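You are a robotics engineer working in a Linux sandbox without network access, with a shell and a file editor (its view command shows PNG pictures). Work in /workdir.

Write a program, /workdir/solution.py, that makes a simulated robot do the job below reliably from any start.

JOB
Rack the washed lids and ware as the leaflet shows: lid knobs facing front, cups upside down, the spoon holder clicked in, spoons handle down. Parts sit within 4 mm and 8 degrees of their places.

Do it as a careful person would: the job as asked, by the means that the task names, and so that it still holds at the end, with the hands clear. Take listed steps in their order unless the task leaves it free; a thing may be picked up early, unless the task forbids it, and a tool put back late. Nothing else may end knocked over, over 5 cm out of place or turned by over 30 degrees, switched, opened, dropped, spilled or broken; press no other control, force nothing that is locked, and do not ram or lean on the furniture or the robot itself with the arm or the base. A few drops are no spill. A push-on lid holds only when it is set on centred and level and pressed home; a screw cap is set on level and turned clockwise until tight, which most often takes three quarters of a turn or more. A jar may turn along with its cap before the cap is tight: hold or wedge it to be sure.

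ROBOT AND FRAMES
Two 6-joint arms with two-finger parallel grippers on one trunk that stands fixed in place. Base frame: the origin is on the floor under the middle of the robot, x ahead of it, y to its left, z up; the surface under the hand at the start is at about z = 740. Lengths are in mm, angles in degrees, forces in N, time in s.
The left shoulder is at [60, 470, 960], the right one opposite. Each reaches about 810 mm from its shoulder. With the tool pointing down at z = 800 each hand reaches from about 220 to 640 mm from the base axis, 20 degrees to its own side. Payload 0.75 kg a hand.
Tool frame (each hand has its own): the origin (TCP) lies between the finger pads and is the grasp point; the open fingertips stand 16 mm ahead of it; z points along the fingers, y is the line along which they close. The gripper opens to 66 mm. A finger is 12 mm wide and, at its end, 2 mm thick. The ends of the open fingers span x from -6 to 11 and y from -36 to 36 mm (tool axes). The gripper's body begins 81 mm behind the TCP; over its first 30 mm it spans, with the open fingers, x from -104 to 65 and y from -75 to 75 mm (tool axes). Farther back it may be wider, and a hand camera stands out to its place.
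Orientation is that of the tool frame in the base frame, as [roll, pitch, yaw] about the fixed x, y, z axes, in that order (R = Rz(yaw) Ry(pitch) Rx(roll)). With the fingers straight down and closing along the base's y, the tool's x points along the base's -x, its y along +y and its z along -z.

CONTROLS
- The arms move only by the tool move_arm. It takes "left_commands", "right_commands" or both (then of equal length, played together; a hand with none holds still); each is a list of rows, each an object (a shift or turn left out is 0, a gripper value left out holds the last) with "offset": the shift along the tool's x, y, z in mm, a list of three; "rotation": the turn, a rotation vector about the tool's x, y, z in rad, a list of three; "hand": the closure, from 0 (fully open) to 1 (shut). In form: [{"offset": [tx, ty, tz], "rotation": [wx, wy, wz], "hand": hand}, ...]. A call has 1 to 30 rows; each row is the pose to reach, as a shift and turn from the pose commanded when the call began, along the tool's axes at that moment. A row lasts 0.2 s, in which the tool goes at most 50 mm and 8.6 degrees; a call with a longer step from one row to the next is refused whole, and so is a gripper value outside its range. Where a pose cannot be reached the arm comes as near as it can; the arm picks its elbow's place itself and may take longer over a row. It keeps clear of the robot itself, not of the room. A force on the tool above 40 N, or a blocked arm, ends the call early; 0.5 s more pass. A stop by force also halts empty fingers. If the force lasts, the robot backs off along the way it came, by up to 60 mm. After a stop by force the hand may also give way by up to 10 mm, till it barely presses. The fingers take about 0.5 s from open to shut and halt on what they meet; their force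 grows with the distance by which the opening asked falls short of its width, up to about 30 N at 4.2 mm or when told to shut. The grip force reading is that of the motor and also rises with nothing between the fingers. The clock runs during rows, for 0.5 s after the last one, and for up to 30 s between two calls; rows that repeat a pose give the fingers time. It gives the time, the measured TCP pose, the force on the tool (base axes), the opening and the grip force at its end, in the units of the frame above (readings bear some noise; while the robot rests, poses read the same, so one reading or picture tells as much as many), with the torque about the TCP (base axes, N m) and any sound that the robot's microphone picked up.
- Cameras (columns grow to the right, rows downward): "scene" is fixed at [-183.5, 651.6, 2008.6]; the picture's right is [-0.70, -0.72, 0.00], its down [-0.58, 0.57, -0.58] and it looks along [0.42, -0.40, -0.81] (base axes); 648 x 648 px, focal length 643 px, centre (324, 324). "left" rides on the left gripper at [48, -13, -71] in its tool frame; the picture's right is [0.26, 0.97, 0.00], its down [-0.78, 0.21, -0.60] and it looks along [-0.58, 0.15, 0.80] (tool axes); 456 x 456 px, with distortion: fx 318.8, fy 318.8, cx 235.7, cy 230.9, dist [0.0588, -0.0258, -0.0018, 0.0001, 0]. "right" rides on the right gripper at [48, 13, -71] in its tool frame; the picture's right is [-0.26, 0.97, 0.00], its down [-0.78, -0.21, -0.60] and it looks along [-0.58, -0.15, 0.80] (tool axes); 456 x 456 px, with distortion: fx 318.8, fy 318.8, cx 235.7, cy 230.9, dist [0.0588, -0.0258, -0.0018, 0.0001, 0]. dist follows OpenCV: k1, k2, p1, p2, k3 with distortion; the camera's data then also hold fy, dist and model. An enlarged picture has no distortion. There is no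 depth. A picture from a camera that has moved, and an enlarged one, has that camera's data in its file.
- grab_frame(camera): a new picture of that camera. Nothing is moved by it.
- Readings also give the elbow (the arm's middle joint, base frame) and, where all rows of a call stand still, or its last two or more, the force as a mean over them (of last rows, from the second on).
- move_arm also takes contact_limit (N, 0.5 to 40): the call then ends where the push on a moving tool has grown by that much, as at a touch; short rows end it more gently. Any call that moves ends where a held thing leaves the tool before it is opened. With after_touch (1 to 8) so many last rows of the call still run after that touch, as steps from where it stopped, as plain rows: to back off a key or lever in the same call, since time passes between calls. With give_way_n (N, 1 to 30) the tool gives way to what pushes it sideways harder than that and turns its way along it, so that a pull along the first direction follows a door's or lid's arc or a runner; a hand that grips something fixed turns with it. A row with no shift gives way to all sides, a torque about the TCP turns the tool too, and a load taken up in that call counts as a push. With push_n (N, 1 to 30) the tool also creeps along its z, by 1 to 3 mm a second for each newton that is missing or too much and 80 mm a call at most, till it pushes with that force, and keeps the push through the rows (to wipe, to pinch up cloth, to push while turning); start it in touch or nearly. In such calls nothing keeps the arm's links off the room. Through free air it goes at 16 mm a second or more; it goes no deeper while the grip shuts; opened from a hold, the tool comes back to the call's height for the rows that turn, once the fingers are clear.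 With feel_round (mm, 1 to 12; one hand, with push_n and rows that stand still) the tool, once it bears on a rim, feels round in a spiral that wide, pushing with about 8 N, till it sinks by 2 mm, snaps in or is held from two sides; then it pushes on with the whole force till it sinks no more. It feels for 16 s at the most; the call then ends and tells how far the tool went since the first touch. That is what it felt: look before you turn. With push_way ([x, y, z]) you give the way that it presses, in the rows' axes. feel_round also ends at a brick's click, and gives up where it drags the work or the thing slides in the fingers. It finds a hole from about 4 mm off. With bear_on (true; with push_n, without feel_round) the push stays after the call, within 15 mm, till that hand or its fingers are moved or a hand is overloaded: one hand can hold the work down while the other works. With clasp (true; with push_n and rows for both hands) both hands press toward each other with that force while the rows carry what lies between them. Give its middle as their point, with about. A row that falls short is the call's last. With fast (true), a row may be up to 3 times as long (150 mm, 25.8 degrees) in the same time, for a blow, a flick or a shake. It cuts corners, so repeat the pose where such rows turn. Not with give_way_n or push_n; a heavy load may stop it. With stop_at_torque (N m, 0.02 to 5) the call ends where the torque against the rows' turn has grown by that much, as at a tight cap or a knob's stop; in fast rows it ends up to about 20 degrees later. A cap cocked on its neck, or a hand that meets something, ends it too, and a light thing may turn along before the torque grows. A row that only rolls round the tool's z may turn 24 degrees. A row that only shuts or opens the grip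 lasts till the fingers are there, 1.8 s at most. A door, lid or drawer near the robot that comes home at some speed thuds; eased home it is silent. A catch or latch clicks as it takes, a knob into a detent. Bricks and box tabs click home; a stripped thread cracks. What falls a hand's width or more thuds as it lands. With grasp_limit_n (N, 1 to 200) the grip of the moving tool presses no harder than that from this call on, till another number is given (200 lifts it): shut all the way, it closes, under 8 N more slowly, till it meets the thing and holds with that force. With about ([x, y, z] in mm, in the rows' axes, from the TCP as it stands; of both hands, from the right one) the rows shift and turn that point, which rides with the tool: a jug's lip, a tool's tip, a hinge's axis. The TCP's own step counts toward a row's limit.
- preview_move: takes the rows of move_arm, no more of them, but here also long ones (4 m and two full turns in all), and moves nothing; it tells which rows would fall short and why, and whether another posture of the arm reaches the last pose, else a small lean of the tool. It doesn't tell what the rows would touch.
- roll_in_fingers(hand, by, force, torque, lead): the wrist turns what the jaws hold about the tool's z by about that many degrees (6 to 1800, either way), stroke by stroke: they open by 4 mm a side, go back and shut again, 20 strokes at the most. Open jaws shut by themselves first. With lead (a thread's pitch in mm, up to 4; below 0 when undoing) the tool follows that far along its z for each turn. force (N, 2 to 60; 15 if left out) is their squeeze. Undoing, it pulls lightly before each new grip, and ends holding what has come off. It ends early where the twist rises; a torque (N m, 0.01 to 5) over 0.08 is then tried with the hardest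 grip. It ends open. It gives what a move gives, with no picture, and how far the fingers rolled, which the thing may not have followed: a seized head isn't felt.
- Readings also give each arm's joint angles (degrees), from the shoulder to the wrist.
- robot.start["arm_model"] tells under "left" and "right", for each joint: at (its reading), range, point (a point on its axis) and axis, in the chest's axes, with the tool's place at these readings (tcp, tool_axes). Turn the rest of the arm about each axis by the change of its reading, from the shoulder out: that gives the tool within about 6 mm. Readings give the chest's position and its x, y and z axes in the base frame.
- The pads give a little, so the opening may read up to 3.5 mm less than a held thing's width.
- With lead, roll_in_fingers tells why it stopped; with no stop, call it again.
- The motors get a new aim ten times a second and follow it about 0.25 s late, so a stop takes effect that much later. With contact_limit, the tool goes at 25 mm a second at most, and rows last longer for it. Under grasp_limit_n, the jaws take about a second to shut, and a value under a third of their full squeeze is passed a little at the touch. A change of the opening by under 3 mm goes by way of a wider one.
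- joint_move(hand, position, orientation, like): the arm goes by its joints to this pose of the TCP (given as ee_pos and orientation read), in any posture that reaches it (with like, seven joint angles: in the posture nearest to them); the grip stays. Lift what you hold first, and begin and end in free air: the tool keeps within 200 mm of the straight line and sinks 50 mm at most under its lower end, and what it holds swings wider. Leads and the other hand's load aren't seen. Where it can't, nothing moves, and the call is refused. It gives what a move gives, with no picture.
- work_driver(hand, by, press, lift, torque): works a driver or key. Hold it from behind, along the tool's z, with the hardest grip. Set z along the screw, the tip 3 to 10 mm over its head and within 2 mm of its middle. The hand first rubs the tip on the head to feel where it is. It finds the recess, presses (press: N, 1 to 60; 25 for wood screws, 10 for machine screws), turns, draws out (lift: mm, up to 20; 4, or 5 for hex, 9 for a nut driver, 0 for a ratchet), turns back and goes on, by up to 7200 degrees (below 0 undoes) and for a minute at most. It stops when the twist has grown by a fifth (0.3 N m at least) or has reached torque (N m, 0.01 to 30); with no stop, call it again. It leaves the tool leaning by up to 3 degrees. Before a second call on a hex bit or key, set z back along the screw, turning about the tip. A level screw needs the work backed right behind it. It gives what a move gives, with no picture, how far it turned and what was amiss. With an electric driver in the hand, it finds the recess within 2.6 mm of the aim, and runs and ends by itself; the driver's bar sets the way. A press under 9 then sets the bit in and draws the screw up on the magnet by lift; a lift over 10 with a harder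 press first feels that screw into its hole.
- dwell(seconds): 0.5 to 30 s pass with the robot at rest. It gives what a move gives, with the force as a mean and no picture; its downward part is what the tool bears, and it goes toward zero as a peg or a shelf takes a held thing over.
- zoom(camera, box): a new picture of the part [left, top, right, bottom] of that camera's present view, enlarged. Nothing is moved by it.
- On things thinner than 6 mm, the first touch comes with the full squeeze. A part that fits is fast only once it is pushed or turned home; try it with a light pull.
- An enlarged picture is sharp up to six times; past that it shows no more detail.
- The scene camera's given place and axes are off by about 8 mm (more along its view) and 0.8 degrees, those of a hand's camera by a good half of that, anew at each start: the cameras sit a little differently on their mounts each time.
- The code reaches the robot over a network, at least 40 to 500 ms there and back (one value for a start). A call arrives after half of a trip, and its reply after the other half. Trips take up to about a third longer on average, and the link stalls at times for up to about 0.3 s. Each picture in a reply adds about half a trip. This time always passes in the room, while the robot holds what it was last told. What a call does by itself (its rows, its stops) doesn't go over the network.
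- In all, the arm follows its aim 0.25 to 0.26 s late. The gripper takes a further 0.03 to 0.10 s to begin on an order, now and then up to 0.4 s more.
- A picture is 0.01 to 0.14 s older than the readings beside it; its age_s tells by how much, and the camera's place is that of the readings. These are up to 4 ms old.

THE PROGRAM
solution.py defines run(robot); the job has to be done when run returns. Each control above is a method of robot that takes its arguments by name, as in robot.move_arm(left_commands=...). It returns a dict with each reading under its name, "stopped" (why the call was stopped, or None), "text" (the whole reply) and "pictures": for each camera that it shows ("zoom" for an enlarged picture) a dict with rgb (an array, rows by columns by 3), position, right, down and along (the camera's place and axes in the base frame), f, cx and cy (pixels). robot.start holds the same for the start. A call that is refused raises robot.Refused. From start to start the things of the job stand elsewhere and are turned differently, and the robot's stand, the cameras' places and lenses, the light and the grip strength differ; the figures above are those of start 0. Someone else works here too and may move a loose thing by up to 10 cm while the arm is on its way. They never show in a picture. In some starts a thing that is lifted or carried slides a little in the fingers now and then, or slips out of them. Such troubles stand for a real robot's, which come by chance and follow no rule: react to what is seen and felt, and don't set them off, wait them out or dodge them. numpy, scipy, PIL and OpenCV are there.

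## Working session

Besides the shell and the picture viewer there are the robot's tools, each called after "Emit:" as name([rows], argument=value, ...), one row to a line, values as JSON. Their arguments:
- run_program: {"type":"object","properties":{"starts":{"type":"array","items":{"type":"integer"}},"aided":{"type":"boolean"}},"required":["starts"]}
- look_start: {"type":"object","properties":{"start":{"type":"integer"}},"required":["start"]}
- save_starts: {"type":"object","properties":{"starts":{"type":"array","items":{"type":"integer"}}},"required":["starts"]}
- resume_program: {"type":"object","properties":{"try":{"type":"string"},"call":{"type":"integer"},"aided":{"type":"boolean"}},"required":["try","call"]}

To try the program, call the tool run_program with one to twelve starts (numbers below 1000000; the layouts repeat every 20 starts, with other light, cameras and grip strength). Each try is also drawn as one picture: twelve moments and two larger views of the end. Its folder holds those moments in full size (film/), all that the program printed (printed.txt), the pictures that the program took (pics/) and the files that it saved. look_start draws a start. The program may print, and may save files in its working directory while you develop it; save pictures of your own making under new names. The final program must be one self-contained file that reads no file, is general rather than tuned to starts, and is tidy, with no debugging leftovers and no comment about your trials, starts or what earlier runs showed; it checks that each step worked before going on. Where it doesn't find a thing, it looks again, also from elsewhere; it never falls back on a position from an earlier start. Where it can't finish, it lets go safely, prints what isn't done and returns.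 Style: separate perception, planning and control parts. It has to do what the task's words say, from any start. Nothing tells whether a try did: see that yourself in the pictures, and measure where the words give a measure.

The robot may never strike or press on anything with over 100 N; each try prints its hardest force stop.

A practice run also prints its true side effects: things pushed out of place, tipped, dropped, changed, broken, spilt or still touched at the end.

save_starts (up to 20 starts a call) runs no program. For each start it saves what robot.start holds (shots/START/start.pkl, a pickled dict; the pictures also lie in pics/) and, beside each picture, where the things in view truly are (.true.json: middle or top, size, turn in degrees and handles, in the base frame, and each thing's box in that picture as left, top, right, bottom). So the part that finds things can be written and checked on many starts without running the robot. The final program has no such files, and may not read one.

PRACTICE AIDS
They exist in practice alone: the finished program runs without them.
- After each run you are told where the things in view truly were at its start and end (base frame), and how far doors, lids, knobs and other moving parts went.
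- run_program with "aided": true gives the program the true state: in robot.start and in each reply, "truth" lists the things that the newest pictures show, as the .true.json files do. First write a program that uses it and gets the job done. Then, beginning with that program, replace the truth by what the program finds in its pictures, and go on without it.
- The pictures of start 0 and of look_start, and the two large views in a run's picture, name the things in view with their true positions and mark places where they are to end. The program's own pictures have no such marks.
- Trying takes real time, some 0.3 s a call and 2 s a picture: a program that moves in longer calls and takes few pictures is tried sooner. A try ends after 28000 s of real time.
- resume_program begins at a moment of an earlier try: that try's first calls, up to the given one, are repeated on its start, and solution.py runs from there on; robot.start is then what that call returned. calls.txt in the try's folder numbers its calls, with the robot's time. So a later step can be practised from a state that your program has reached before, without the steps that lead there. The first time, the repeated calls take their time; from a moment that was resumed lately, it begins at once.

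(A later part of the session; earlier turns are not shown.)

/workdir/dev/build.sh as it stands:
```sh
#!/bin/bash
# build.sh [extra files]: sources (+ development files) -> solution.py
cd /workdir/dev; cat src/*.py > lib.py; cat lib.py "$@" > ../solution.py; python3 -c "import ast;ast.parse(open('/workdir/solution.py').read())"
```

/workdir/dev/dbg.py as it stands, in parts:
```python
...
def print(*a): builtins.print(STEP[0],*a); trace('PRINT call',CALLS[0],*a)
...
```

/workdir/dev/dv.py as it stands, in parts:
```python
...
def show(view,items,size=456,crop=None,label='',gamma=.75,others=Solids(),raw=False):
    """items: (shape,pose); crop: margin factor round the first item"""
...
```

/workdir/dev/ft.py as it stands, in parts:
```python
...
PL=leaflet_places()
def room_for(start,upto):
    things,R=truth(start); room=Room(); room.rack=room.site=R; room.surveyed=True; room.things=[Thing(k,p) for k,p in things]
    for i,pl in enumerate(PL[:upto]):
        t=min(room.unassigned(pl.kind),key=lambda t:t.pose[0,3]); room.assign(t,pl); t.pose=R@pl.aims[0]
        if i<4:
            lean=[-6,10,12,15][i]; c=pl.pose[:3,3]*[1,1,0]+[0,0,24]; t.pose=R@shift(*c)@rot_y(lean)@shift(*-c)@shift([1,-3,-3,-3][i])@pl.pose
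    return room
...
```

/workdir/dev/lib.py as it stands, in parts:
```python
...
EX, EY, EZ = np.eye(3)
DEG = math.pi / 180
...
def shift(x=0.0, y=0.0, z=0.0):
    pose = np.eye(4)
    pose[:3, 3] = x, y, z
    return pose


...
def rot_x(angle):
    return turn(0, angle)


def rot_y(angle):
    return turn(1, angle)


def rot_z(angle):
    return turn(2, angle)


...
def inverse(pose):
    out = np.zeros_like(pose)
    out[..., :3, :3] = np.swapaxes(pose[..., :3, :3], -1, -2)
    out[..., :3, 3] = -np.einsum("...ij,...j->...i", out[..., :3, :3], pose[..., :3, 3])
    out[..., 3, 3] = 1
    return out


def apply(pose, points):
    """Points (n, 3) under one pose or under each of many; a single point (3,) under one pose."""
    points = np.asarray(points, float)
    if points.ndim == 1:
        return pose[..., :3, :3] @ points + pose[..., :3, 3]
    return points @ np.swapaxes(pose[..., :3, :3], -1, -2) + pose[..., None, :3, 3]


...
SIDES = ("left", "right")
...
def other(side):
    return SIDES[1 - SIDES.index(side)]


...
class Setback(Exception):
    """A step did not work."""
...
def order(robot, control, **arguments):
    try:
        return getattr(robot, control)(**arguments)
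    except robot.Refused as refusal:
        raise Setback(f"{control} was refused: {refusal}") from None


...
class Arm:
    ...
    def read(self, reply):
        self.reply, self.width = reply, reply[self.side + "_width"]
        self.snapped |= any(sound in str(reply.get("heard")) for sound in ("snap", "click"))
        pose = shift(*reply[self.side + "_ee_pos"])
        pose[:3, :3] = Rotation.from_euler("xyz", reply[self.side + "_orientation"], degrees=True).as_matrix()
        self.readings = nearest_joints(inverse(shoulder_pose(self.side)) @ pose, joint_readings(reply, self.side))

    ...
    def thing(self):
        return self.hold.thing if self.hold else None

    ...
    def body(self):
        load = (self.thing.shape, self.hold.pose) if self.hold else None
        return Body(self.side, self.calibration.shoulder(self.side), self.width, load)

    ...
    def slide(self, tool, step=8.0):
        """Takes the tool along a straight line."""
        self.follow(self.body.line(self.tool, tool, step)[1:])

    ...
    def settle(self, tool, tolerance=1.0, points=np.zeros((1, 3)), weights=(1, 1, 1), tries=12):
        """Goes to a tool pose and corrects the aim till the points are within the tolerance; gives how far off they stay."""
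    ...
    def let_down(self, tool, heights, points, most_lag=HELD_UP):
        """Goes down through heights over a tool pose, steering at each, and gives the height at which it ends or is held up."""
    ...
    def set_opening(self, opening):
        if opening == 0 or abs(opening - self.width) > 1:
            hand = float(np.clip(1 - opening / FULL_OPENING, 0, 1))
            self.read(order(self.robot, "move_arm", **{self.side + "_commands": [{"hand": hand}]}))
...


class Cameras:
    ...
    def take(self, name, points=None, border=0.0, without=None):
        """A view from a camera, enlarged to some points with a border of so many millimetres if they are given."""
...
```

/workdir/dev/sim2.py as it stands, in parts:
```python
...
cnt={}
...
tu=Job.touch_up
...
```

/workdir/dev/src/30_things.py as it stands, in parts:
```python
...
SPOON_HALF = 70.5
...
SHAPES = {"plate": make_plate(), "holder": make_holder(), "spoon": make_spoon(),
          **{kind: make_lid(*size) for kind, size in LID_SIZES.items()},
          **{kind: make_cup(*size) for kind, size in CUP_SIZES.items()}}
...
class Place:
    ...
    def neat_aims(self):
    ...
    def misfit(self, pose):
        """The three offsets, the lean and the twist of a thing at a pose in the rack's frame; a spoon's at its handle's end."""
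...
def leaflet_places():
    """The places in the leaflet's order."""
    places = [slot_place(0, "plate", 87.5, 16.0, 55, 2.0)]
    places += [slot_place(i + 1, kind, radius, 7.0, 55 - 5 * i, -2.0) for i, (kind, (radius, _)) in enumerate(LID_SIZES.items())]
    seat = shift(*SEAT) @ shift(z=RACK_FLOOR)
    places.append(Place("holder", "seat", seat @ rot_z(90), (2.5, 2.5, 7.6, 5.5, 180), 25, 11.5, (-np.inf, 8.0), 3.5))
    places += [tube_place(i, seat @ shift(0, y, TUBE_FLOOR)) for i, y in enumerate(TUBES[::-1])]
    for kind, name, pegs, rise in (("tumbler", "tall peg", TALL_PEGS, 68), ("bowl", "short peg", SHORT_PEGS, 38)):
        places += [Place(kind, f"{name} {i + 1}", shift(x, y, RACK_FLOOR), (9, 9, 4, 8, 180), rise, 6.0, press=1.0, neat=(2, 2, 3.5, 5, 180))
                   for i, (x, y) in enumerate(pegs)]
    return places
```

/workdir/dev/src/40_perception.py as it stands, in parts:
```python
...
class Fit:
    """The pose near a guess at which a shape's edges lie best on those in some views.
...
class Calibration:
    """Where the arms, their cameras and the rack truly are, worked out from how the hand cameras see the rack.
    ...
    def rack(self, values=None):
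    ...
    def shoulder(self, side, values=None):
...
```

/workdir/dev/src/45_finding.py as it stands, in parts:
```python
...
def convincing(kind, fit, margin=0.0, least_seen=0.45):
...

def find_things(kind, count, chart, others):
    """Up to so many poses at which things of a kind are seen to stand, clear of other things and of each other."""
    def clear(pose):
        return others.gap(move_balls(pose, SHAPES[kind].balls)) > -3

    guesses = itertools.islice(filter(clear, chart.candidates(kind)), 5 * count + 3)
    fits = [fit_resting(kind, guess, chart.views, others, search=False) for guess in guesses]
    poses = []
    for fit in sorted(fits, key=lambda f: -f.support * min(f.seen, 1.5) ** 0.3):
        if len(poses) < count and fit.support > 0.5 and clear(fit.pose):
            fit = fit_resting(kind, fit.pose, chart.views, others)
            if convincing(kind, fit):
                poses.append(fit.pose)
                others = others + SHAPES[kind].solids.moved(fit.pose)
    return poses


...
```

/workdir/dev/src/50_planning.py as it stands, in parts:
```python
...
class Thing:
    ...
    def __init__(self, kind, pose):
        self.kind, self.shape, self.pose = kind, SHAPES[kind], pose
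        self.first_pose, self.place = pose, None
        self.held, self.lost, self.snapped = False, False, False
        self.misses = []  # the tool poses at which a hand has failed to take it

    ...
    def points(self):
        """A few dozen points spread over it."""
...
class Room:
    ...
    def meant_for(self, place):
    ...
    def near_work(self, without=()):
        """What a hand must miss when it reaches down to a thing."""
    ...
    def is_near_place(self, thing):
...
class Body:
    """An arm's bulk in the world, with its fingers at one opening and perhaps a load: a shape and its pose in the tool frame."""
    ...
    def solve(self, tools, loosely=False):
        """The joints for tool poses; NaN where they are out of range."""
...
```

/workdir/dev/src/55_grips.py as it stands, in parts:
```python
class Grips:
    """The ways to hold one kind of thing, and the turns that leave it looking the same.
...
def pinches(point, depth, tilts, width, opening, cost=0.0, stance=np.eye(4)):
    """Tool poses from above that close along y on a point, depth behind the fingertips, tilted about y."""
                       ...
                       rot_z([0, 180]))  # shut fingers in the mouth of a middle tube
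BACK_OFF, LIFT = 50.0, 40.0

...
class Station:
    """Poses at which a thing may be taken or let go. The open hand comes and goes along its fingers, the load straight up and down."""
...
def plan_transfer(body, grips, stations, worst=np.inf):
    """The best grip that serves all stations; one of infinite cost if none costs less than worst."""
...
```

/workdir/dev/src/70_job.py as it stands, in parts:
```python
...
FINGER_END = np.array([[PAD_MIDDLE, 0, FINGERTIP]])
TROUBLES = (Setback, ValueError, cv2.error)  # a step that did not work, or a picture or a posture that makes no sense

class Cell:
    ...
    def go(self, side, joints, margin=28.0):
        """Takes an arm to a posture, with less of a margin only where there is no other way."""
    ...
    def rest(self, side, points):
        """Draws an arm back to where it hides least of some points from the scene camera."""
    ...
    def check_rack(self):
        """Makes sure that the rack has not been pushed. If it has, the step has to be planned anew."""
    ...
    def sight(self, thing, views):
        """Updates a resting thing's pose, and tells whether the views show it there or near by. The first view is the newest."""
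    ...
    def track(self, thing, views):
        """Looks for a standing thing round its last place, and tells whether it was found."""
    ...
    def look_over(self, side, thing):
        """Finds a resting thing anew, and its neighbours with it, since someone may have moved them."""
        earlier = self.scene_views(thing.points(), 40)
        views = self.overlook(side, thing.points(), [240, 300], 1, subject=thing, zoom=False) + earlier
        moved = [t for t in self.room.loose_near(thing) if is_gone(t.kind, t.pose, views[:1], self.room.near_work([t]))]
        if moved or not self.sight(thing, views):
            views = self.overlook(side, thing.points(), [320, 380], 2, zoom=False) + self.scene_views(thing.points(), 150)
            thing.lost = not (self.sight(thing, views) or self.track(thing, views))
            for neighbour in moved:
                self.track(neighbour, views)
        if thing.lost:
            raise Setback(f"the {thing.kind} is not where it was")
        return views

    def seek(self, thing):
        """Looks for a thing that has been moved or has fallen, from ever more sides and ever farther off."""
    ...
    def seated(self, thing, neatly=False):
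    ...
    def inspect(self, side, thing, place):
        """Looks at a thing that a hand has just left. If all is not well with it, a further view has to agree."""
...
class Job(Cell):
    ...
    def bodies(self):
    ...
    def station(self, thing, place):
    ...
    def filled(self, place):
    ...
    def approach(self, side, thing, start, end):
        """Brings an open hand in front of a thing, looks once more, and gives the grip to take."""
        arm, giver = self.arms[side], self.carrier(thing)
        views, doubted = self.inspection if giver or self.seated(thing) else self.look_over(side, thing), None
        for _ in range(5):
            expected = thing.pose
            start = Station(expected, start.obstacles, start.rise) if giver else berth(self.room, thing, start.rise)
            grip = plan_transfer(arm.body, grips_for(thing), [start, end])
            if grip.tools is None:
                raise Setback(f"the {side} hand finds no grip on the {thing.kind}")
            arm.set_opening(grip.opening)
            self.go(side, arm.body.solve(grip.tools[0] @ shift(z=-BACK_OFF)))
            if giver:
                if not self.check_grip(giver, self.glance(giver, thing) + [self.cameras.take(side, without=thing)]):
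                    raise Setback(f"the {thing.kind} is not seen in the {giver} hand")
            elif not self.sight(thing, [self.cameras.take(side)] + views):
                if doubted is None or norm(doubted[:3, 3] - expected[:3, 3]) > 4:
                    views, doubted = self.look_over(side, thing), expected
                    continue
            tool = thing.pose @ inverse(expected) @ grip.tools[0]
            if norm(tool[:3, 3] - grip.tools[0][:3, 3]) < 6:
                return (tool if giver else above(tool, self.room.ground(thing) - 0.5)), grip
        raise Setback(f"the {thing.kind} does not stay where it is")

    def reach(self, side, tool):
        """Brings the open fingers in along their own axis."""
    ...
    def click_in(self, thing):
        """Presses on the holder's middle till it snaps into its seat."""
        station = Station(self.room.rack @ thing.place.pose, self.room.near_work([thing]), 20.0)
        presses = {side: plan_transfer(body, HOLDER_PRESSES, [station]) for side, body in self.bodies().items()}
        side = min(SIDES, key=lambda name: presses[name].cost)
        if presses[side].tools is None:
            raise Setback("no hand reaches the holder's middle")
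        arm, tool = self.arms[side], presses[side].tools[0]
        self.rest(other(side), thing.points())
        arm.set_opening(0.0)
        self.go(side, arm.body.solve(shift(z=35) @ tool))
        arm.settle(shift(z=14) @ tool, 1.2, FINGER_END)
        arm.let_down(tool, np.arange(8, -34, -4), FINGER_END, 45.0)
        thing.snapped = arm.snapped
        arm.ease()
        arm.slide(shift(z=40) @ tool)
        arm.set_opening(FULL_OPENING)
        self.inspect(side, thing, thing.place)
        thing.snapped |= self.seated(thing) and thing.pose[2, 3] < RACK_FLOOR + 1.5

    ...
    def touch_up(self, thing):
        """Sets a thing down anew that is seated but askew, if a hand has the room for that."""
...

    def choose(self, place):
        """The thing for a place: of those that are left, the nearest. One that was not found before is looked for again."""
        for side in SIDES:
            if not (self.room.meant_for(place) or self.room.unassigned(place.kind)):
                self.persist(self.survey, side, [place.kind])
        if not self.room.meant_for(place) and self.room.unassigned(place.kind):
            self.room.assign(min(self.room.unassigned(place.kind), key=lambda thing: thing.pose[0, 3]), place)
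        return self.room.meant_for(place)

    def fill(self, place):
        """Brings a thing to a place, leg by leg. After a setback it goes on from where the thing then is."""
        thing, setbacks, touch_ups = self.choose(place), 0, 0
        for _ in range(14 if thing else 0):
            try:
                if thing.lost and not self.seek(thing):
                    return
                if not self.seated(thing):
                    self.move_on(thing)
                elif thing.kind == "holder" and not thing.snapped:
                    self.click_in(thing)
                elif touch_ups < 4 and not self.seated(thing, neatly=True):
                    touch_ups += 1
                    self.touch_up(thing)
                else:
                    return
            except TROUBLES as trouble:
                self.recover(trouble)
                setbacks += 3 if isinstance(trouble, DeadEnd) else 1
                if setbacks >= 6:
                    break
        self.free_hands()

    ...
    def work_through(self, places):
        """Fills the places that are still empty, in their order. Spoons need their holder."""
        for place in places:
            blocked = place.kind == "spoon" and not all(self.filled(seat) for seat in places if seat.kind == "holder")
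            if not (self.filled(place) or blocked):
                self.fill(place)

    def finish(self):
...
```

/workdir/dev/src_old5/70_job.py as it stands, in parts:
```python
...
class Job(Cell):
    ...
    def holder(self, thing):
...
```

```bash
cd /workdir/dev; python3 - <<'E'
def sub(f,a,b):
    s=open('src/'+f).read(); assert s.count(a)==1,(f,a,s.count(a)); open('src/'+f,'w').write(s.replace(a,b))
J='70_job.py'
sub(J,"thing.lost = not (self.sight(thing, views) or self.track(thing, views))","thing.lost = not (self.sight(thing, views) or not self.room.is_near_place(thing) and self.track(thing, views))")
sub(J,"""            arm.set_opening(grip.opening)
            raise Setback(f"the fingers closed""","""            arm.set_opening(grip.opening)
            thing.lost = self.seated(thing)
            raise Setback(f"the fingers closed""")
sub(J,'''        """Presses on the holder's middle till it snaps into its seat."""''','''        """Presses on the holder's middle till it snaps into its seat. Till then it stands unsteadily, so it is looked at and felt for first."""''')
sub(J,"""        self.rest(other(side), thing.points())
        arm.set_opening(0.0)
        self.go(side, arm.body.solve(shift(z=35) @ tool))
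        arm.settle(shift(z=14) @ tool, 1.2, FINGER_END)
        arm.let_down(tool, np.arange(8, -34, -4), FINGER_END, 45.0)
        thing.snapped = arm.snapped
""","""        for inspected in (False, True):
            self.rest(other(side), thing.points())
            arm.set_opening(0.0)
            self.go(side, arm.body.solve(shift(z=35) @ tool))
            if inspected or is_still(thing.kind, thing.pose, [self.cameras.take(side)], station.obstacles):
                break
            self.inspect(side, thing, thing.place)
            if not self.seated(thing):
                return
        arm.settle(shift(z=14) @ tool, 1.2, FINGER_END)
        if arm.let_down(tool, np.arange(8, -14, -4), FINGER_END, 45.0) > -9 and not arm.snapped:
            arm.let_down(tool, np.arange(-16, -34, -4), FINGER_END, 45.0)
        thing.snapped = arm.snapped
""")
sub('45_finding.py','''def find_things(kind''','''def is_still(kind, pose, views, others):
    """Whether a thing has kept a pose, as far as some views show."""
    fit = Fit(SHAPES[kind], pose, [1.5, 1.5, 1.5, 0, 0, 0], views, others, search=False)
    return fit.seen < 0.25 or convincing(kind, fit, -0.05, 0.0)


def find_things(kind''')
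sub('30_things.py',"""(2.5, 2.5, 7.6, 5.5, 180), 25, 11.5, (-np.inf, 8.0), 3.5))""","""(2.5, 2.5, 7.6, 5.5, 180), 25, 11.5, (-np.inf, 8.0), 3.5,
                        rests=seat @ shift(z=6) @ rot_y([0, -14, 14, -28, -42]) @ rot_z(90)))""")
# nudge
sub('55_grips.py',"""BACK_OFF, LIFT =""","""SPOON_PUSHES = Grips([push for roll in (0, -15, 15, -30, 30) for push in pinches([51, 0, 0.5], 0, (15, 25, 35, 45), 12, 12, abs(roll) / 20, rot_x(roll))],
                     rot_x([0]))  # two fingertips in the hollow of its bowl
BACK_OFF, LIFT =""")
open('src/55_grips.py','a').write('''

def plan_nudge(bodies, room, thing):
    """The arm that can tip a spoon back which has fallen forward in its tube, and its tool poses before and after; else None."""
    place = thing.place
    pose = inverse(room.rack) @ thing.pose
    if thing.kind != "spoon" or pose[0, 0] > -math.sin(4 * DEG) or abs(place.misfit(pose)[4]) > 25:
        return None, None
    stations = [Station(pose, room.near_work([thing]), 1.0) for pose in (thing.pose, room.rack @ place.neat_aims()[0])]
    pushes = {side: plan_transfer(body, SPOON_PUSHES, stations) for side, body in bodies.items()}
    side = min(SIDES, key=lambda name: pushes[name].cost)
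    return (side, pushes[side]) if pushes[side].tools else (None, None)
''')
sub('55_grips.py',"and its tool poses before and after; else None.","and the push that does it.")
sub(J,'''    def choose(self, place):''','''    def nudge(self, thing):
        """Tips a spoon back that has fallen forward in its tube, and tells whether that was called for and in reach."""
        side, push = plan_nudge(self.bodies(), self.room, thing)
        if side:
            arm, (start, end) = self.arms[side], push.tools
            self.rest(other(side), thing.points())
            self.check_rack()
            arm.set_opening(push.opening)
            self.go(side, arm.body.solve(start @ shift(z=-BACK_OFF)))
            arm.slide(start @ shift(z=-14))
            arm.settle(start @ shift(z=-7), 1.2, FINGER_END)
            arm.slide(start, 3.0)
            arm.slide(end, 3.0)
            arm.slide(end @ shift(z=-BACK_OFF))
            self.inspect(side, thing, thing.place)
        return bool(side)

    def choose(self, place):''')
sub(J,'''        thing, setbacks, touch_ups = self.choose(place), 0, 0
        for _ in range(14 if thing else 0):
            try:
                if thing.lost and not self.seek(thing):
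                    return
''','''        thing, touch_ups = self.choose(place), 0
        limit = min(thing.setbacks + 6, MOST_SETBACKS) if thing else 0
        for _ in range(14):
            if not thing or thing.setbacks >= limit:
                break
            try:
                if thing.lost and not self.seek(thing):
                    thing.setbacks += 6
                    return
''')
sub(J,'''                    touch_ups += 1
                    self.touch_up(thing)
''','''                    touch_ups += 1
                    if touch_ups == 3 or not self.nudge(thing):
                        self.touch_up(thing)
''')
sub(J,'''                setbacks += 3 if isinstance(trouble, DeadEnd) else 1
                if setbacks >= 6:
                    break
''','''                thing.setbacks += 3 if isinstance(trouble, DeadEnd) else 1
''')
sub(J,"TROUBLES = (","MOST_SETBACKS = 12  # after so many a thing is left where it is\nTROUBLES = (")
sub('50_planning.py',"        self.misses = []  # the tool poses at which a hand has failed to take it","        self.setbacks, self.misses = 0, []  # how often its steps have gone wrong, and the tool poses at which a hand has failed to take it")
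sub(J,'''        """Fills the places that are still empty, in their order. Spoons need their holder."""
        for place in places:
            blocked = place.kind == "spoon" and not all(self.filled(seat) for seat in places if seat.kind == "holder")
            if not (self.filled(place) or blocked):
                self.fill(place)
''','''        """Fills the places that are still empty, in their order. Spoons and cups go in and next to the holder, so they wait for it."""
        for place in places:
            if not self.filled(place):
                self.fill(place)
            if place.kind == "holder" and not self.filled(place):
                return
''')
E
./build.sh; grep -n "^class Fit" -A28 src/40_perception.py | head -50
cat > ft5.py <<'E'
from ft import *
cal=Calibration(); bodies={s:Body(s,cal.shoulder(s),66) for s in SIDES}
for start in range(20):
    line='%2d'%start
    for k,upto in ((5,6),(5,9),(6,7),(8,9)):
        room=room_for(start,upto); t=room.meant_for(PL[k]); foot=room.rack@shift(*apply(PL[k].pose,-SPOON_HALF*EX))
        t.pose=foot@shift(3.5)@rot_y(-11)@rot_x(1.5)@rot_y(-90)@shift(SPOON_HALF)
        side,p=plan_nudge(bodies,room,t)
        if side: T=inverse(room.rack)@p.tools[1]; line+=' | %s az%.0f el%.0f (%.1f) move %s'%(side[0],math.atan2(T[1,2],T[0,2])/DEG,-math.asin(T[2,2])/DEG,p.cost,(p.tools[1]-p.tools[0])[:3,3].round())
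        else: line+=' | --'
    print(line)
E
python3 ft5.py
```

```text
141:class Fit:
142-    """The pose near a guess at which a shape's edges lie best on those in some views.
143-
144-    The guess may be off by spread (three shifts, three turns) in the frame pivot, and each camera a little off its place.
145-    support is the share of the edges in view that were found (supports: for each view), seen how much of the shape was in
146-    view, summed over the views, and covariance is in the pivot's axes.
147-    """
148-
149-    def __init__(self, shape, guess, spread, views, others=Solids(), pivot=None, search=True, leeway=1.0):
150-        self.shape, self.guess, self.views, self.others, self.leeway = shape, guess, views, others, leeway
151-        self.spread = np.maximum(np.array(spread, float), 1e-3)
152-        self.pivot = guess if pivot is None else pivot
153-        reaches = (2.5, 2.0, 1.2, 0.9) if search else (5.0, 4.0, 3.0, 2.0, 1.5, 1.0)
154-        results = [self.refine(start, reaches) for start in (self.search() if search else [np.zeros(6)])]
155-        self.score, self.twist, self.covariance, self.supports, shares = max(results, key=lambda result: result[0])
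156-        self.pose, self.seen = self.pose_at(self.twist), float(np.sum(shares))
157-        self.support = float(np.dot(list(self.supports.values()), shares)) / max(self.seen, 1e-6)
158-
159-    def pose_at(self, twists):
160-        return self.pivot @ from_twist(twists) @ inverse(self.pivot) @ self.guess
161-
162-    def outlines(self, twist):
163-        outlines = {k: Outline(self.shape, self.pose_at(twist), view, self.others) for k, view in enumerate(self.views)}
164-        return {k: outline for k, outline in outlines.items() if len(outline) >= 12}
165-
166-    def unlikelihood(self, twists):
167-        return 0.012 * np.log1p((twists / self.spread) ** 2).sum(-1)
168-
169-    def search(self):
 0 | l az0 el38 (0.4) move [31.  4.  5.] | l az0 el38 (0.4) move [31.  4.  5.] | r az0 el18 (0.1) move [30.  4.  6.] | r az0 el18 (0.1) move [30.  4.  6.]
 1 | r az0 el38 (0.4) move [30.  2.  6.] | r az0 el38 (0.4) move [30.  2.  6.] | r az0 el18 (0.1) move [30.  2.  6.] | r az0 el18 (0.1) move [30.  2.  6.]
 2 | r az15 el18 (0.8) move [30.  2.  6.] | r az15 el18 (0.8) move [30.  2.  6.] | r az0 el18 (0.2) move [30.  2.  6.] | r az0 el18 (0.1) move [30.  2.  6.]
 3 | r az0 el38 (0.4) move [31.  3.  5.] | r az0 el38 (0.4) move [31.  3.  5.] | r az0 el18 (0.1) move [30.  3.  6.] | r az0 el28 (0.2) move [30.  3.  6.]
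 4 | r az0 el38 (0.4) move [31.  3.  5.] | r az0 el38 (0.4) move [31.  3.  5.] | r az0 el18 (0.1) move [30.  3.  6.] | r az0 el18 (0.2) move [30.  3.  6.]
 5 | r az0 el38 (0.4) move [30.  4.  6.] | r az0 el38 (0.4) move [30.  4.  6.] | r az0 el18 (0.1) move [30.  4.  6.] | r az0 el18 (0.2) move [30.  4.  6.]
 6 | l az0 el38 (0.4) move [30.  3.  6.] | l az0 el38 (0.4) move [30.  3.  6.] | r az0 el18 (0.1) move [30.  3.  6.] | r az0 el18 (0.1) move [30.  3.  6.]
 7 | r az15 el18 (0.8) move [30.  4.  6.] | r az15 el18 (0.8) move [29.  4.  6.] | r az0 el18 (0.1) move [30.  4.  6.] | r az0 el18 (0.1) move [30.  4.  6.]
 8 | r az15 el18 (0.8) move [28.  5.  6.] | r az15 el18 (0.8) move [28.  5.  6.] | r az0 el18 (0.1) move [30.  5.  6.] | r az-0 el28 (0.2) move [30.  5.  6.]
 9 | r az15 el18 (0.8) move [30.  3.  6.] | r az15 el18 (0.8) move [30.  3.  6.] | r az-0 el18 (0.4) move [30.  3.  6.] | r az-0 el18 (0.1) move [30.  3.  6.]
10 | l az-0 el38 (0.7) move [30.  4.  6.] | l az-0 el38 (0.7) move [30.  4.  6.] | r az-0 el18 (0.1) move [30.  4.  6.] | r az-0 el18 (0.1) move [30.  4.  6.]
11 | r az0 el38 (0.4) move [31.  4.  5.] | r az0 el38 (0.4) move [31.  4.  5.] | r az0 el18 (0.1) move [30.  4.  6.] | r az0 el28 (0.2) move [30.  4.  6.]
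12 | r az-0 el38 (0.4) move [30.  3.  6.] | r az-0 el38 (0.4) move [30.  3.  6.] | r az-0 el18 (0.1) move [30.  3.  6.] | r az-0 el18 (0.1) move [30.  3.  6.]
13 | r az0 el38 (0.4) move [31.  2.  5.] | r az0 el38 (0.4) move [31.  2.  5.] | r az0 el28 (0.2) move [31.  2.  6.] | r az0 el28 (0.4) move [31.  2.  6.]
14 | r az0 el38 (0.4) move [31.  3.  5.] | r az0 el38 (0.4) move [31.  3.  5.] | r az0 el18 (0.1) move [30.  3.  6.] | r az0 el28 (0.3) move [30.  3.  6.]
15 | r az-0 el38 (0.5) move [31.  5.  5.] | r az-0 el38 (0.5) move [31.  5.  5.] | r az-0 el28 (0.3) move [29.  5.  6.] | r az-16 el38 (1.2) move [31.  5.  5.]
16 | r az0 el38 (0.4) move [31.  1.  5.] | r az0 el38 (0.4) move [31.  1.  5.] | r az-0 el18 (0.1) move [30.  1.  6.] | r az0 el28 (0.2) move [31.  1.  6.]
17 | l az-0 el38 (0.4) move [30.  3.  6.] | l az-0 el38 (0.4) move [30.  3.  6.] | r az-0 el18 (0.1) move [30.  3.  6.] | r az-0 el18 (0.1) move [30.  3.  6.]
18 | r az-0 el38 (0.4) move [31.  5.  5.] | r az-0 el38 (0.4) move [31.  5.  5.] | r az-0 el28 (0.2) move [29.  5.  6.] | r az-0 el38 (0.6) move [30.  5.  6.]
19 | r az0 el38 (0.4) move [31.  1.  5.] | r az0 el38 (0.4) move [31.  1.  5.] | r az0 el28 (0.2) move [31.  1.  6.] | r az0 el28 (0.4) move [31.  1.  6.]
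```

```bash
cd /workdir/dev && ./build.sh && wc -l ../solution.py && (timeout 200 python3 sim2.py 0 | tail -5)
```

```text
2506 ../solution.pyTraceback (most recent call last):
  File "/workdir/dev/sim2.py", line 23, in <module>
    exec(src)
    ~~~~^^^^^
  File "<string>", line 73, in <module>
  File "/workdir/dev/lib.py", line 2499, in run
    job.work_through(stage)
    ~~~~~~~~~~~~~~~~^^^^^^^
  File "/workdir/dev/lib.py", line 2474, in work_through
    self.fill(place)
    ~~~~~~~~~^^^^^^^
  File "<string>", line 69, in fill
  File "/workdir/dev/lib.py", line 2453, in fill
    self.click_in(thing)
    ~~~~~~~~~~~~~^^^^^^^
  File "/workdir/dev/lib.py", line 2364, in click_in
    if inspected or is_still(thing.kind, thing.pose, [self.cameras.take(side)], station.obstacles):
                    ~~~~~~~~^^^^^^^^^^^^^^^^^^^^^^^^^^^^^^^^^^^^^^^^^^^^^^^^^^^^^^^^^^^^^^^^^^^^^^
  File "/workdir/dev/lib.py", line 1006, in is_still
    fit = Fit(SHAPES[kind], pose, [1.5, 1.5, 1.5, 0, 0, 0], views, others, search=False)
  File "/workdir/dev/lib.py", line 757, in __init__
    results = [self.refine(start, reaches) for start in (self.search() if search else [np.zeros(6)])]
               ~~~~~~~~~~~^^^^^^^^^^^^^^^^
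  File "/workdir/dev/lib.py", line 802, in refine
    matches = {k: o.match(seen_from(k, values), pixels[k]) for k, o in outlines.items()}
                  ~~~~~~~^^^^^^^^^^^^^^^^^^^^^^^^^^^^^^^^^
  File "/workdir/dev/lib.py", line 728, in match
    gx, gy = sample(self.view.gx, spots), sample(self.view.gy, spots)
                    ^^^^^^^^^^^^
AttributeError: 'Camera' object has no attribute 'gx'
```

```bash
cd /workdir && grep -n -i -E "truth|debug|trial|start [0-9]|earlier run|TODO|XXX|open\(|imwrite|pickle" solution.py | head -20; awk 'length>120' solution.py | wc -l; python3 -m pyflakes solution.py 2>&1 | head; diff <(cat dev/clean_034.py) solution.py | wc -l; nproc
```

```text
116
python3.13: No module named pyflakes
115
2
```

```bash
cd /workdir/dev && cat sim2.py; diff clean_034.py ../solution.py; awk '{print length}' ../solution.py | sort -n | tail -3
```

```text
"""Dry run with spoons that come out askew at first."""
src=open('sim.py').read()
src=src.replace("Job.inspect=inspect;","""
cnt={}
def inspect2(self,side,thing,place):
    inspect(self,side,thing,place)
    if thing.kind=='spoon' and self.seated(thing):
        cnt[thing]=cnt.get(thing,0)+1
        if cnt[thing]==1:
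            foot=self.room.rack@thing.place.pose@shift(-SPOON_HALF)@rot_y(90)
            tw=thing.place.misfit(inverse(self.room.rack)@thing.pose)[4]; legs.append('%+.0f'%tw); thing.pose=foot@rot_z(tw)@shift(-5)@rot_y(11.5)@rot_y(-90)@shift(SPOON_HALF)
tu=Job.touch_up
def touch_up(self,thing):
    n=cnt.get(thing,0); G.clear(); tu(self,thing); legs.append('t' if cnt.get(thing,0)>n else 'X'); legs.append(''.join(G))
G=[]
pk=Job.pick
def pick(self,side,thing,start,end):
    pk(self,side,thing,start,end)
    if thing.kind=='spoon':
        T=inverse(self.arms[side].hold.pose); G.append('(%s w%.0f x%.0f)'%(side[0],self.arms[side].hold.width+1,apply(T,[PAD_MIDDLE,0,FINGERTIP-5])[0]))
Job.pick=pick; Job.touch_up=touch_up
Job.inspect=inspect2;""")
exec(src)
597c597,598
<     places.append(Place("holder", "seat", seat @ rot_z(90), (2.5, 2.5, 7.6, 5.5, 180), 25, 11.5, (-np.inf, 8.0), 3.5))
---
>     places.append(Place("holder", "seat", seat @ rot_z(90), (2.5, 2.5, 7.6, 5.5, 180), 25, 11.5, (-np.inf, 8.0), 3.5,
>                         rests=seat @ shift(z=6) @ rot_y([0, -14, 14, -28, -42]) @ rot_z(90)))
1002a1004,1009
> def is_still(kind, pose, views, others):
>     """Whether a thing has kept a pose, as far as some views show."""
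>     fit = Fit(SHAPES[kind], pose, [1.5, 1.5, 1.5, 0, 0, 0], views, others, search=False)
>     return fit.seen < 0.25 or convincing(kind, fit, -0.05, 0.0)
> 
> 
1143c1150
<         self.misses = []  # the tool poses at which a hand has failed to take it
---
>         self.setbacks, self.misses = 0, []  # how often its steps have gone wrong, and the tool poses at which a hand has failed to take it
1479a1487,1488
> SPOON_PUSHES = Grips([push for roll in (0, -15, 15, -30, 30) for push in pinches([51, 0, 0.5], 0, (15, 25, 35, 45), 12, 12, abs(roll) / 20, rot_x(roll))],
>                      rot_x([0]))  # two fingertips in the hollow of its bowl
1615a1625,1636
> def plan_nudge(bodies, room, thing):
>     """The arm that can tip a spoon back which has fallen forward in its tube, and the push that does it."""
>     place = thing.place
>     pose = inverse(room.rack) @ thing.pose
>     if thing.kind != "spoon" or pose[0, 0] > -math.sin(4 * DEG) or abs(place.misfit(pose)[4]) > 25:
>         return None, None
>     stations = [Station(pose, room.near_work([thing]), 1.0) for pose in (thing.pose, room.rack @ place.neat_aims()[0])]
>     pushes = {side: plan_transfer(body, SPOON_PUSHES, stations) for side, body in bodies.items()}
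>     side = min(SIDES, key=lambda name: pushes[name].cost)
>     return (side, pushes[side]) if pushes[side].tools else (None, None)
> 
> 
1856a1878
> MOST_SETBACKS = 12  # after so many a thing is left where it is
2075c2097
<             thing.lost = not (self.sight(thing, views) or self.track(thing, views))
---
>             thing.lost = not (self.sight(thing, views) or not self.room.is_near_place(thing) and self.track(thing, views))
2229a2252
>             thing.lost = self.seated(thing)
2330c2353
<         """Presses on the holder's middle till it snaps into its seat."""
---
>         """Presses on the holder's middle till it snaps into its seat. Till then it stands unsteadily, so it is looked at and felt for first."""
2337,2339c2360,2368
<         self.rest(other(side), thing.points())
<         arm.set_opening(0.0)
<         self.go(side, arm.body.solve(shift(z=35) @ tool))
---
>         for inspected in (False, True):
>             self.rest(other(side), thing.points())
>             arm.set_opening(0.0)
>             self.go(side, arm.body.solve(shift(z=35) @ tool))
>             if inspected or is_still(thing.kind, thing.pose, [self.cameras.take(side)], station.obstacles):
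>                 break
>             self.inspect(side, thing, thing.place)
>             if not self.seated(thing):
>                 return
2341c2370,2371
<         arm.let_down(tool, np.arange(8, -34, -4), FINGER_END, 45.0)
---
>         if arm.let_down(tool, np.arange(8, -14, -4), FINGER_END, 45.0) > -9 and not arm.snapped:
>             arm.let_down(tool, np.arange(-16, -34, -4), FINGER_END, 45.0)
2382a2413,2429
>     def nudge(self, thing):
>         """Tips a spoon back that has fallen forward in its tube, and tells whether that was called for and in reach."""
>         side, push = plan_nudge(self.bodies(), self.room, thing)
>         if side:
>             arm, (start, end) = self.arms[side], push.tools
>             self.rest(other(side), thing.points())
>             self.check_rack()
>             arm.set_opening(push.opening)
>             self.go(side, arm.body.solve(start @ shift(z=-BACK_OFF)))
>             arm.slide(start @ shift(z=-14))
>             arm.settle(start @ shift(z=-7), 1.2, FINGER_END)
>             arm.slide(start, 3.0)
>             arm.slide(end, 3.0)
>             arm.slide(end @ shift(z=-BACK_OFF))
>             self.inspect(side, thing, thing.place)
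>         return bool(side)
> 
2394,2395c2441,2445
<         thing, setbacks, touch_ups = self.choose(place), 0, 0
<         for _ in range(14 if thing else 0):
---
>         thing, touch_ups = self.choose(place), 0
>         limit = min(thing.setbacks + 6, MOST_SETBACKS) if thing else 0
>         for _ in range(14):
>             if not thing or thing.setbacks >= limit:
>                 break
2397a2448
>                     thing.setbacks += 6
2405c2456,2457
<                     self.touch_up(thing)
---
>                     if touch_ups == 3 or not self.nudge(thing):
>                         self.touch_up(thing)
2410,2412c2462
<                 setbacks += 3 if isinstance(trouble, DeadEnd) else 1
<                 if setbacks >= 6:
<                     break
---
>                 thing.setbacks += 3 if isinstance(trouble, DeadEnd) else 1
2421c2471
<         """Fills the places that are still empty, in their order. Spoons need their holder."""
---
>         """Fills the places that are still empty, in their order. Spoons and cups go in and next to the holder, so they wait for it."""
2423,2424c2473
<             blocked = place.kind == "spoon" and not all(self.filled(seat) for seat in places if seat.kind == "holder")
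<             if not (self.filled(place) or blocked):
---
>             if not self.filled(place):
2425a2475,2476
>             if place.kind == "holder" and not self.filled(place):
>                 return
149
150
154
```

```bash
cd /workdir/dev && head -30 sim.py; tail -12 sim.py; cat build.sh; sed -n 2345,2506p ../solution.py
```

```text
"""Dry run of the job logic: ideal kinematic robot, perception replaced by the truth (no physics)."""
from dv import *
import lib, traceback
start=int(sys.argv[1]); S=pickle.load(open('/workdir/shots/%d/start.pkl'%start,'rb'))
T={}
for n in ('scene','left','right'):
    for t in json.load(open('/workdir/shots/%d/pics/000_%s.true.json'%(start,n)))['things']: T[(t['name'],tuple(t['centre']))]=t
r=[t for t in T.values() if t['name']=='draining rack'][0]; R=shift(r['centre'][0],r['centre'][1])@rot_z(r['yaw']+90)
things=[(KIND[t['name']],shift(t['centre'][0],t['centre'][1],t['foot_top_z'][0]-740 if KIND[t['name']]!='spoon' else t['centre'][2]-740)@rot_z(t['yaw'])) for t in T.values() if t['name'] in KIND]
class Rob:
    start=S
    class Refused(Exception): pass
rows=[0]; pics=[0]
def play(self,aims): rows[0]+=len(aims)+2.5; self.aim=aims[-1]; self.mind_load()
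def follow(self,path):
    if np.isnan(path).any(): raise Setback('cannot reach')
    rows[0]+=len(path)+2.5; self.readings=path[-1]; self.mind_load()
Arm.follow=follow; Arm.take_command=lambda self:None; Arm.pause=lambda self:None
def set_opening(self,o): self.width=o if o else W[0]
W=[0]; Arm.set_opening=set_opening
ap=Job.approach
def approach(self,*a):
    tool,grip=ap(self,*a); W[0]=grip.width-1; return tool,grip
Job.approach=approach
def take(self,name,points=None,border=0,without=None):
    pics[0]+=1; c=self.camera(name,without); return c
Cameras.take=take
def prepare(self):
    self.calibration.first_rack=self.room.rack=self.room.site=R; self.cameras.scene_trusted=True
    for s in SIDES: self.stand_by(s)
def plan_path(body,s,g,o,m):
    t=time.time(); r=pp(body,s,g,o,m)
    if r is None: M.append('%.0f(%.0fs)'%(m,time.time()-t))
    return r
lib.plan_path=plan_path
fl=Job.fill
def fill(self,place):
    t=time.time(); M.clear(); legs.clear(); fl(self,place); out.append('%s:%s%s'%(place.kind[:2],''.join(legs),' '+','.join(M) if M else ''))
legs=[]; out=[]; ca=Job.carry
def carry(self,side,st): legs.append(side[0].upper()+('' if st.place else '^' if st.taker else '.')); return ca(self,side,st)
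Job.carry=carry; Job.fill=fill
t=time.time(); run(Rob); print(start,len(things),' '.join(out),'| rows %d pics %d cpu %.0f'%(rows[0],pics[0],time.time()-t))
#!/bin/bash
# build.sh [extra files]: sources (+ development files) -> solution.py
cd /workdir/dev; cat src/*.py > lib.py; cat lib.py "$@" > ../solution.py; python3 -c "import ast;ast.parse(open('/workdir/solution.py').read())"
            self.carry(side, station)
        height = move_balls(arm.tool, arm.body.front)[:, 2].min()
        arm.let_down(shift(z=-height) @ arm.tool, steps_down(height, -4.0), FINGER_END)
        arm.ease()
        self.let_go(side)
        thing.lost = True

    def click_in(self, thing):
        """Presses on the holder's middle till it snaps into its seat. Till then it stands unsteadily, so it is looked at and felt for first."""
        station = Station(self.room.rack @ thing.place.pose, self.room.near_work([thing]), 20.0)
        presses = {side: plan_transfer(body, HOLDER_PRESSES, [station]) for side, body in self.bodies().items()}
        side = min(SIDES, key=lambda name: presses[name].cost)
        if presses[side].tools is None:
            raise Setback("no hand reaches the holder's middle")
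        arm, tool = self.arms[side], presses[side].tools[0]
        for inspected in (False, True):
            self.rest(other(side), thing.points())
            arm.set_opening(0.0)
            self.go(side, arm.body.solve(shift(z=35) @ tool))
            if inspected or is_still(thing.kind, thing.pose, [self.cameras.take(side)], station.obstacles):
                break
            self.inspect(side, thing, thing.place)
            if not self.seated(thing):
                return
        arm.settle(shift(z=14) @ tool, 1.2, FINGER_END)
        if arm.let_down(tool, np.arange(8, -14, -4), FINGER_END, 45.0) > -9 and not arm.snapped:
            arm.let_down(tool, np.arange(-16, -34, -4), FINGER_END, 45.0)
        thing.snapped = arm.snapped
        arm.ease()
        arm.slide(shift(z=40) @ tool)
        arm.set_opening(FULL_OPENING)
        self.inspect(side, thing, thing.place)
        thing.snapped |= self.seated(thing) and thing.pose[2, 3] < RACK_FLOOR + 1.5

    def move_on(self, thing):
        """Takes a thing one leg on: to its place, or to where it can be taken anew."""
        target = self.station(thing, thing.place)
        side, end = plan_next_move(self.bodies(), {name: arm.hold for name, arm in self.arms.items()}, self.room, thing, target)
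        if side is None:
            if thing.held:
                self.put_away(self.carrier(thing))
            thing.lost = True
            raise DeadEnd(f"there is no way to bring the {thing.kind} to its place")
        self.rest(other(side), thing.points())
        if not thing.held:
            self.pick(side, thing, berth(self.room, thing), end)
        self.check_rack()
        goal = self.carry(side, end)
        if end.taker:
            self.pick(other(side), thing, end.taker, target)
            self.rest(side, thing.points())
            side, end = other(side), target
            goal = self.carry(side, end)
        self.set_down(side, goal, end)
        self.let_go(side)
        self.inspect(side, thing, end.place)

    def touch_up(self, thing):
        """Sets a thing down anew that is seated but askew, if a hand has the room for that."""
        side, start, end = plan_touch_up(self.bodies(), self.room, thing)
        if side:
            self.rest(other(side), thing.points())
            self.check_rack()
            self.pick(side, thing, start, end)
            self.set_down(side, self.carry(side, end) if end.rise > end.place.entry else end.poses[0], end)
            self.let_go(side)
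            self.inspect(side, thing, end.place)

    def nudge(self, thing):
        """Tips a spoon back that has fallen forward in its tube, and tells whether that was called for and in reach."""
        side, push = plan_nudge(self.bodies(), self.room, thing)
        if side:
            arm, (start, end) = self.arms[side], push.tools
            self.rest(other(side), thing.points())
            self.check_rack()
            arm.set_opening(push.opening)
            self.go(side, arm.body.solve(start @ shift(z=-BACK_OFF)))
            arm.slide(start @ shift(z=-14))
            arm.settle(start @ shift(z=-7), 1.2, FINGER_END)
            arm.slide(start, 3.0)
            arm.slide(end, 3.0)
            arm.slide(end @ shift(z=-BACK_OFF))
            self.inspect(side, thing, thing.place)
        return bool(side)

    def choose(self, place):
        """The thing for a place: of those that are left, the nearest. One that was not found before is looked for again."""
        for side in SIDES:
            if not (self.room.meant_for(place) or self.room.unassigned(place.kind)):
                self.persist(self.survey, side, [place.kind])
        if not self.room.meant_for(place) and self.room.unassigned(place.kind):
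            self.room.assign(min(self.room.unassigned(place.kind), key=lambda thing: thing.pose[0, 3]), place)
        return self.room.meant_for(place)

    def fill(self, place):
        """Brings a thing to a place, leg by leg. After a setback it goes on from where the thing then is."""
        thing, touch_ups = self.choose(place), 0
        limit = min(thing.setbacks + 6, MOST_SETBACKS) if thing else 0
        for _ in range(14):
            if not thing or thing.setbacks >= limit:
                break
            try:
                if thing.lost and not self.seek(thing):
                    thing.setbacks += 6
                    return
                if not self.seated(thing):
                    self.move_on(thing)
                elif thing.kind == "holder" and not thing.snapped:
                    self.click_in(thing)
                elif touch_ups < 4 and not self.seated(thing, neatly=True):
                    touch_ups += 1
                    if touch_ups == 3 or not self.nudge(thing):
                        self.touch_up(thing)
                else:
                    return
            except TROUBLES as trouble:
                self.recover(trouble)
                thing.setbacks += 3 if isinstance(trouble, DeadEnd) else 1
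        self.free_hands()

    def free_hands(self):
        for side in SIDES:
            if self.arms[side].hold:
                self.persist(self.put_away, side)

    def work_through(self, places):
        """Fills the places that are still empty, in their order. Spoons and cups go in and next to the holder, so they wait for it."""
        for place in places:
            if not self.filled(place):
                self.fill(place)
            if place.kind == "holder" and not self.filled(place):
                return

    def finish(self):
        """Lets go of whatever is held and takes the hands clear."""
        self.free_hands()
        for side in SIDES:
            self.persist(self.stand_by, side)

    def report(self, places):
        undone = [f"{place.kind} in {place.name}" for place in places if not self.filled(place)]
        print("Not done: " + ", ".join(undone) + "." if undone else "All the ware is in the rack.")
        for place in filter(self.filled, places):
            *_, lean, turn = abs(place.misfit(inverse(self.room.rack) @ self.room.meant_for(place).pose))
            if max(lean, turn) > 8:
                print(f"The {place.kind} in {place.name} " + (f"leans by {lean:.0f}" if lean > turn else f"is turned by {turn:.0f}") + " degrees.")


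def run(robot):
    job, places = Job(robot), leaflet_places()
    try:
        try:
            job.prepare()
            for stage in ([place for place in places if place.kind not in CUP_SIZES], places):
                job.work_through(stage)
                job.persist(job.review)
                job.work_through(stage)
        finally:
            job.finish()
    except TROUBLES as trouble:
        print(f"Given up: {trouble}.")
    job.report(places)
```

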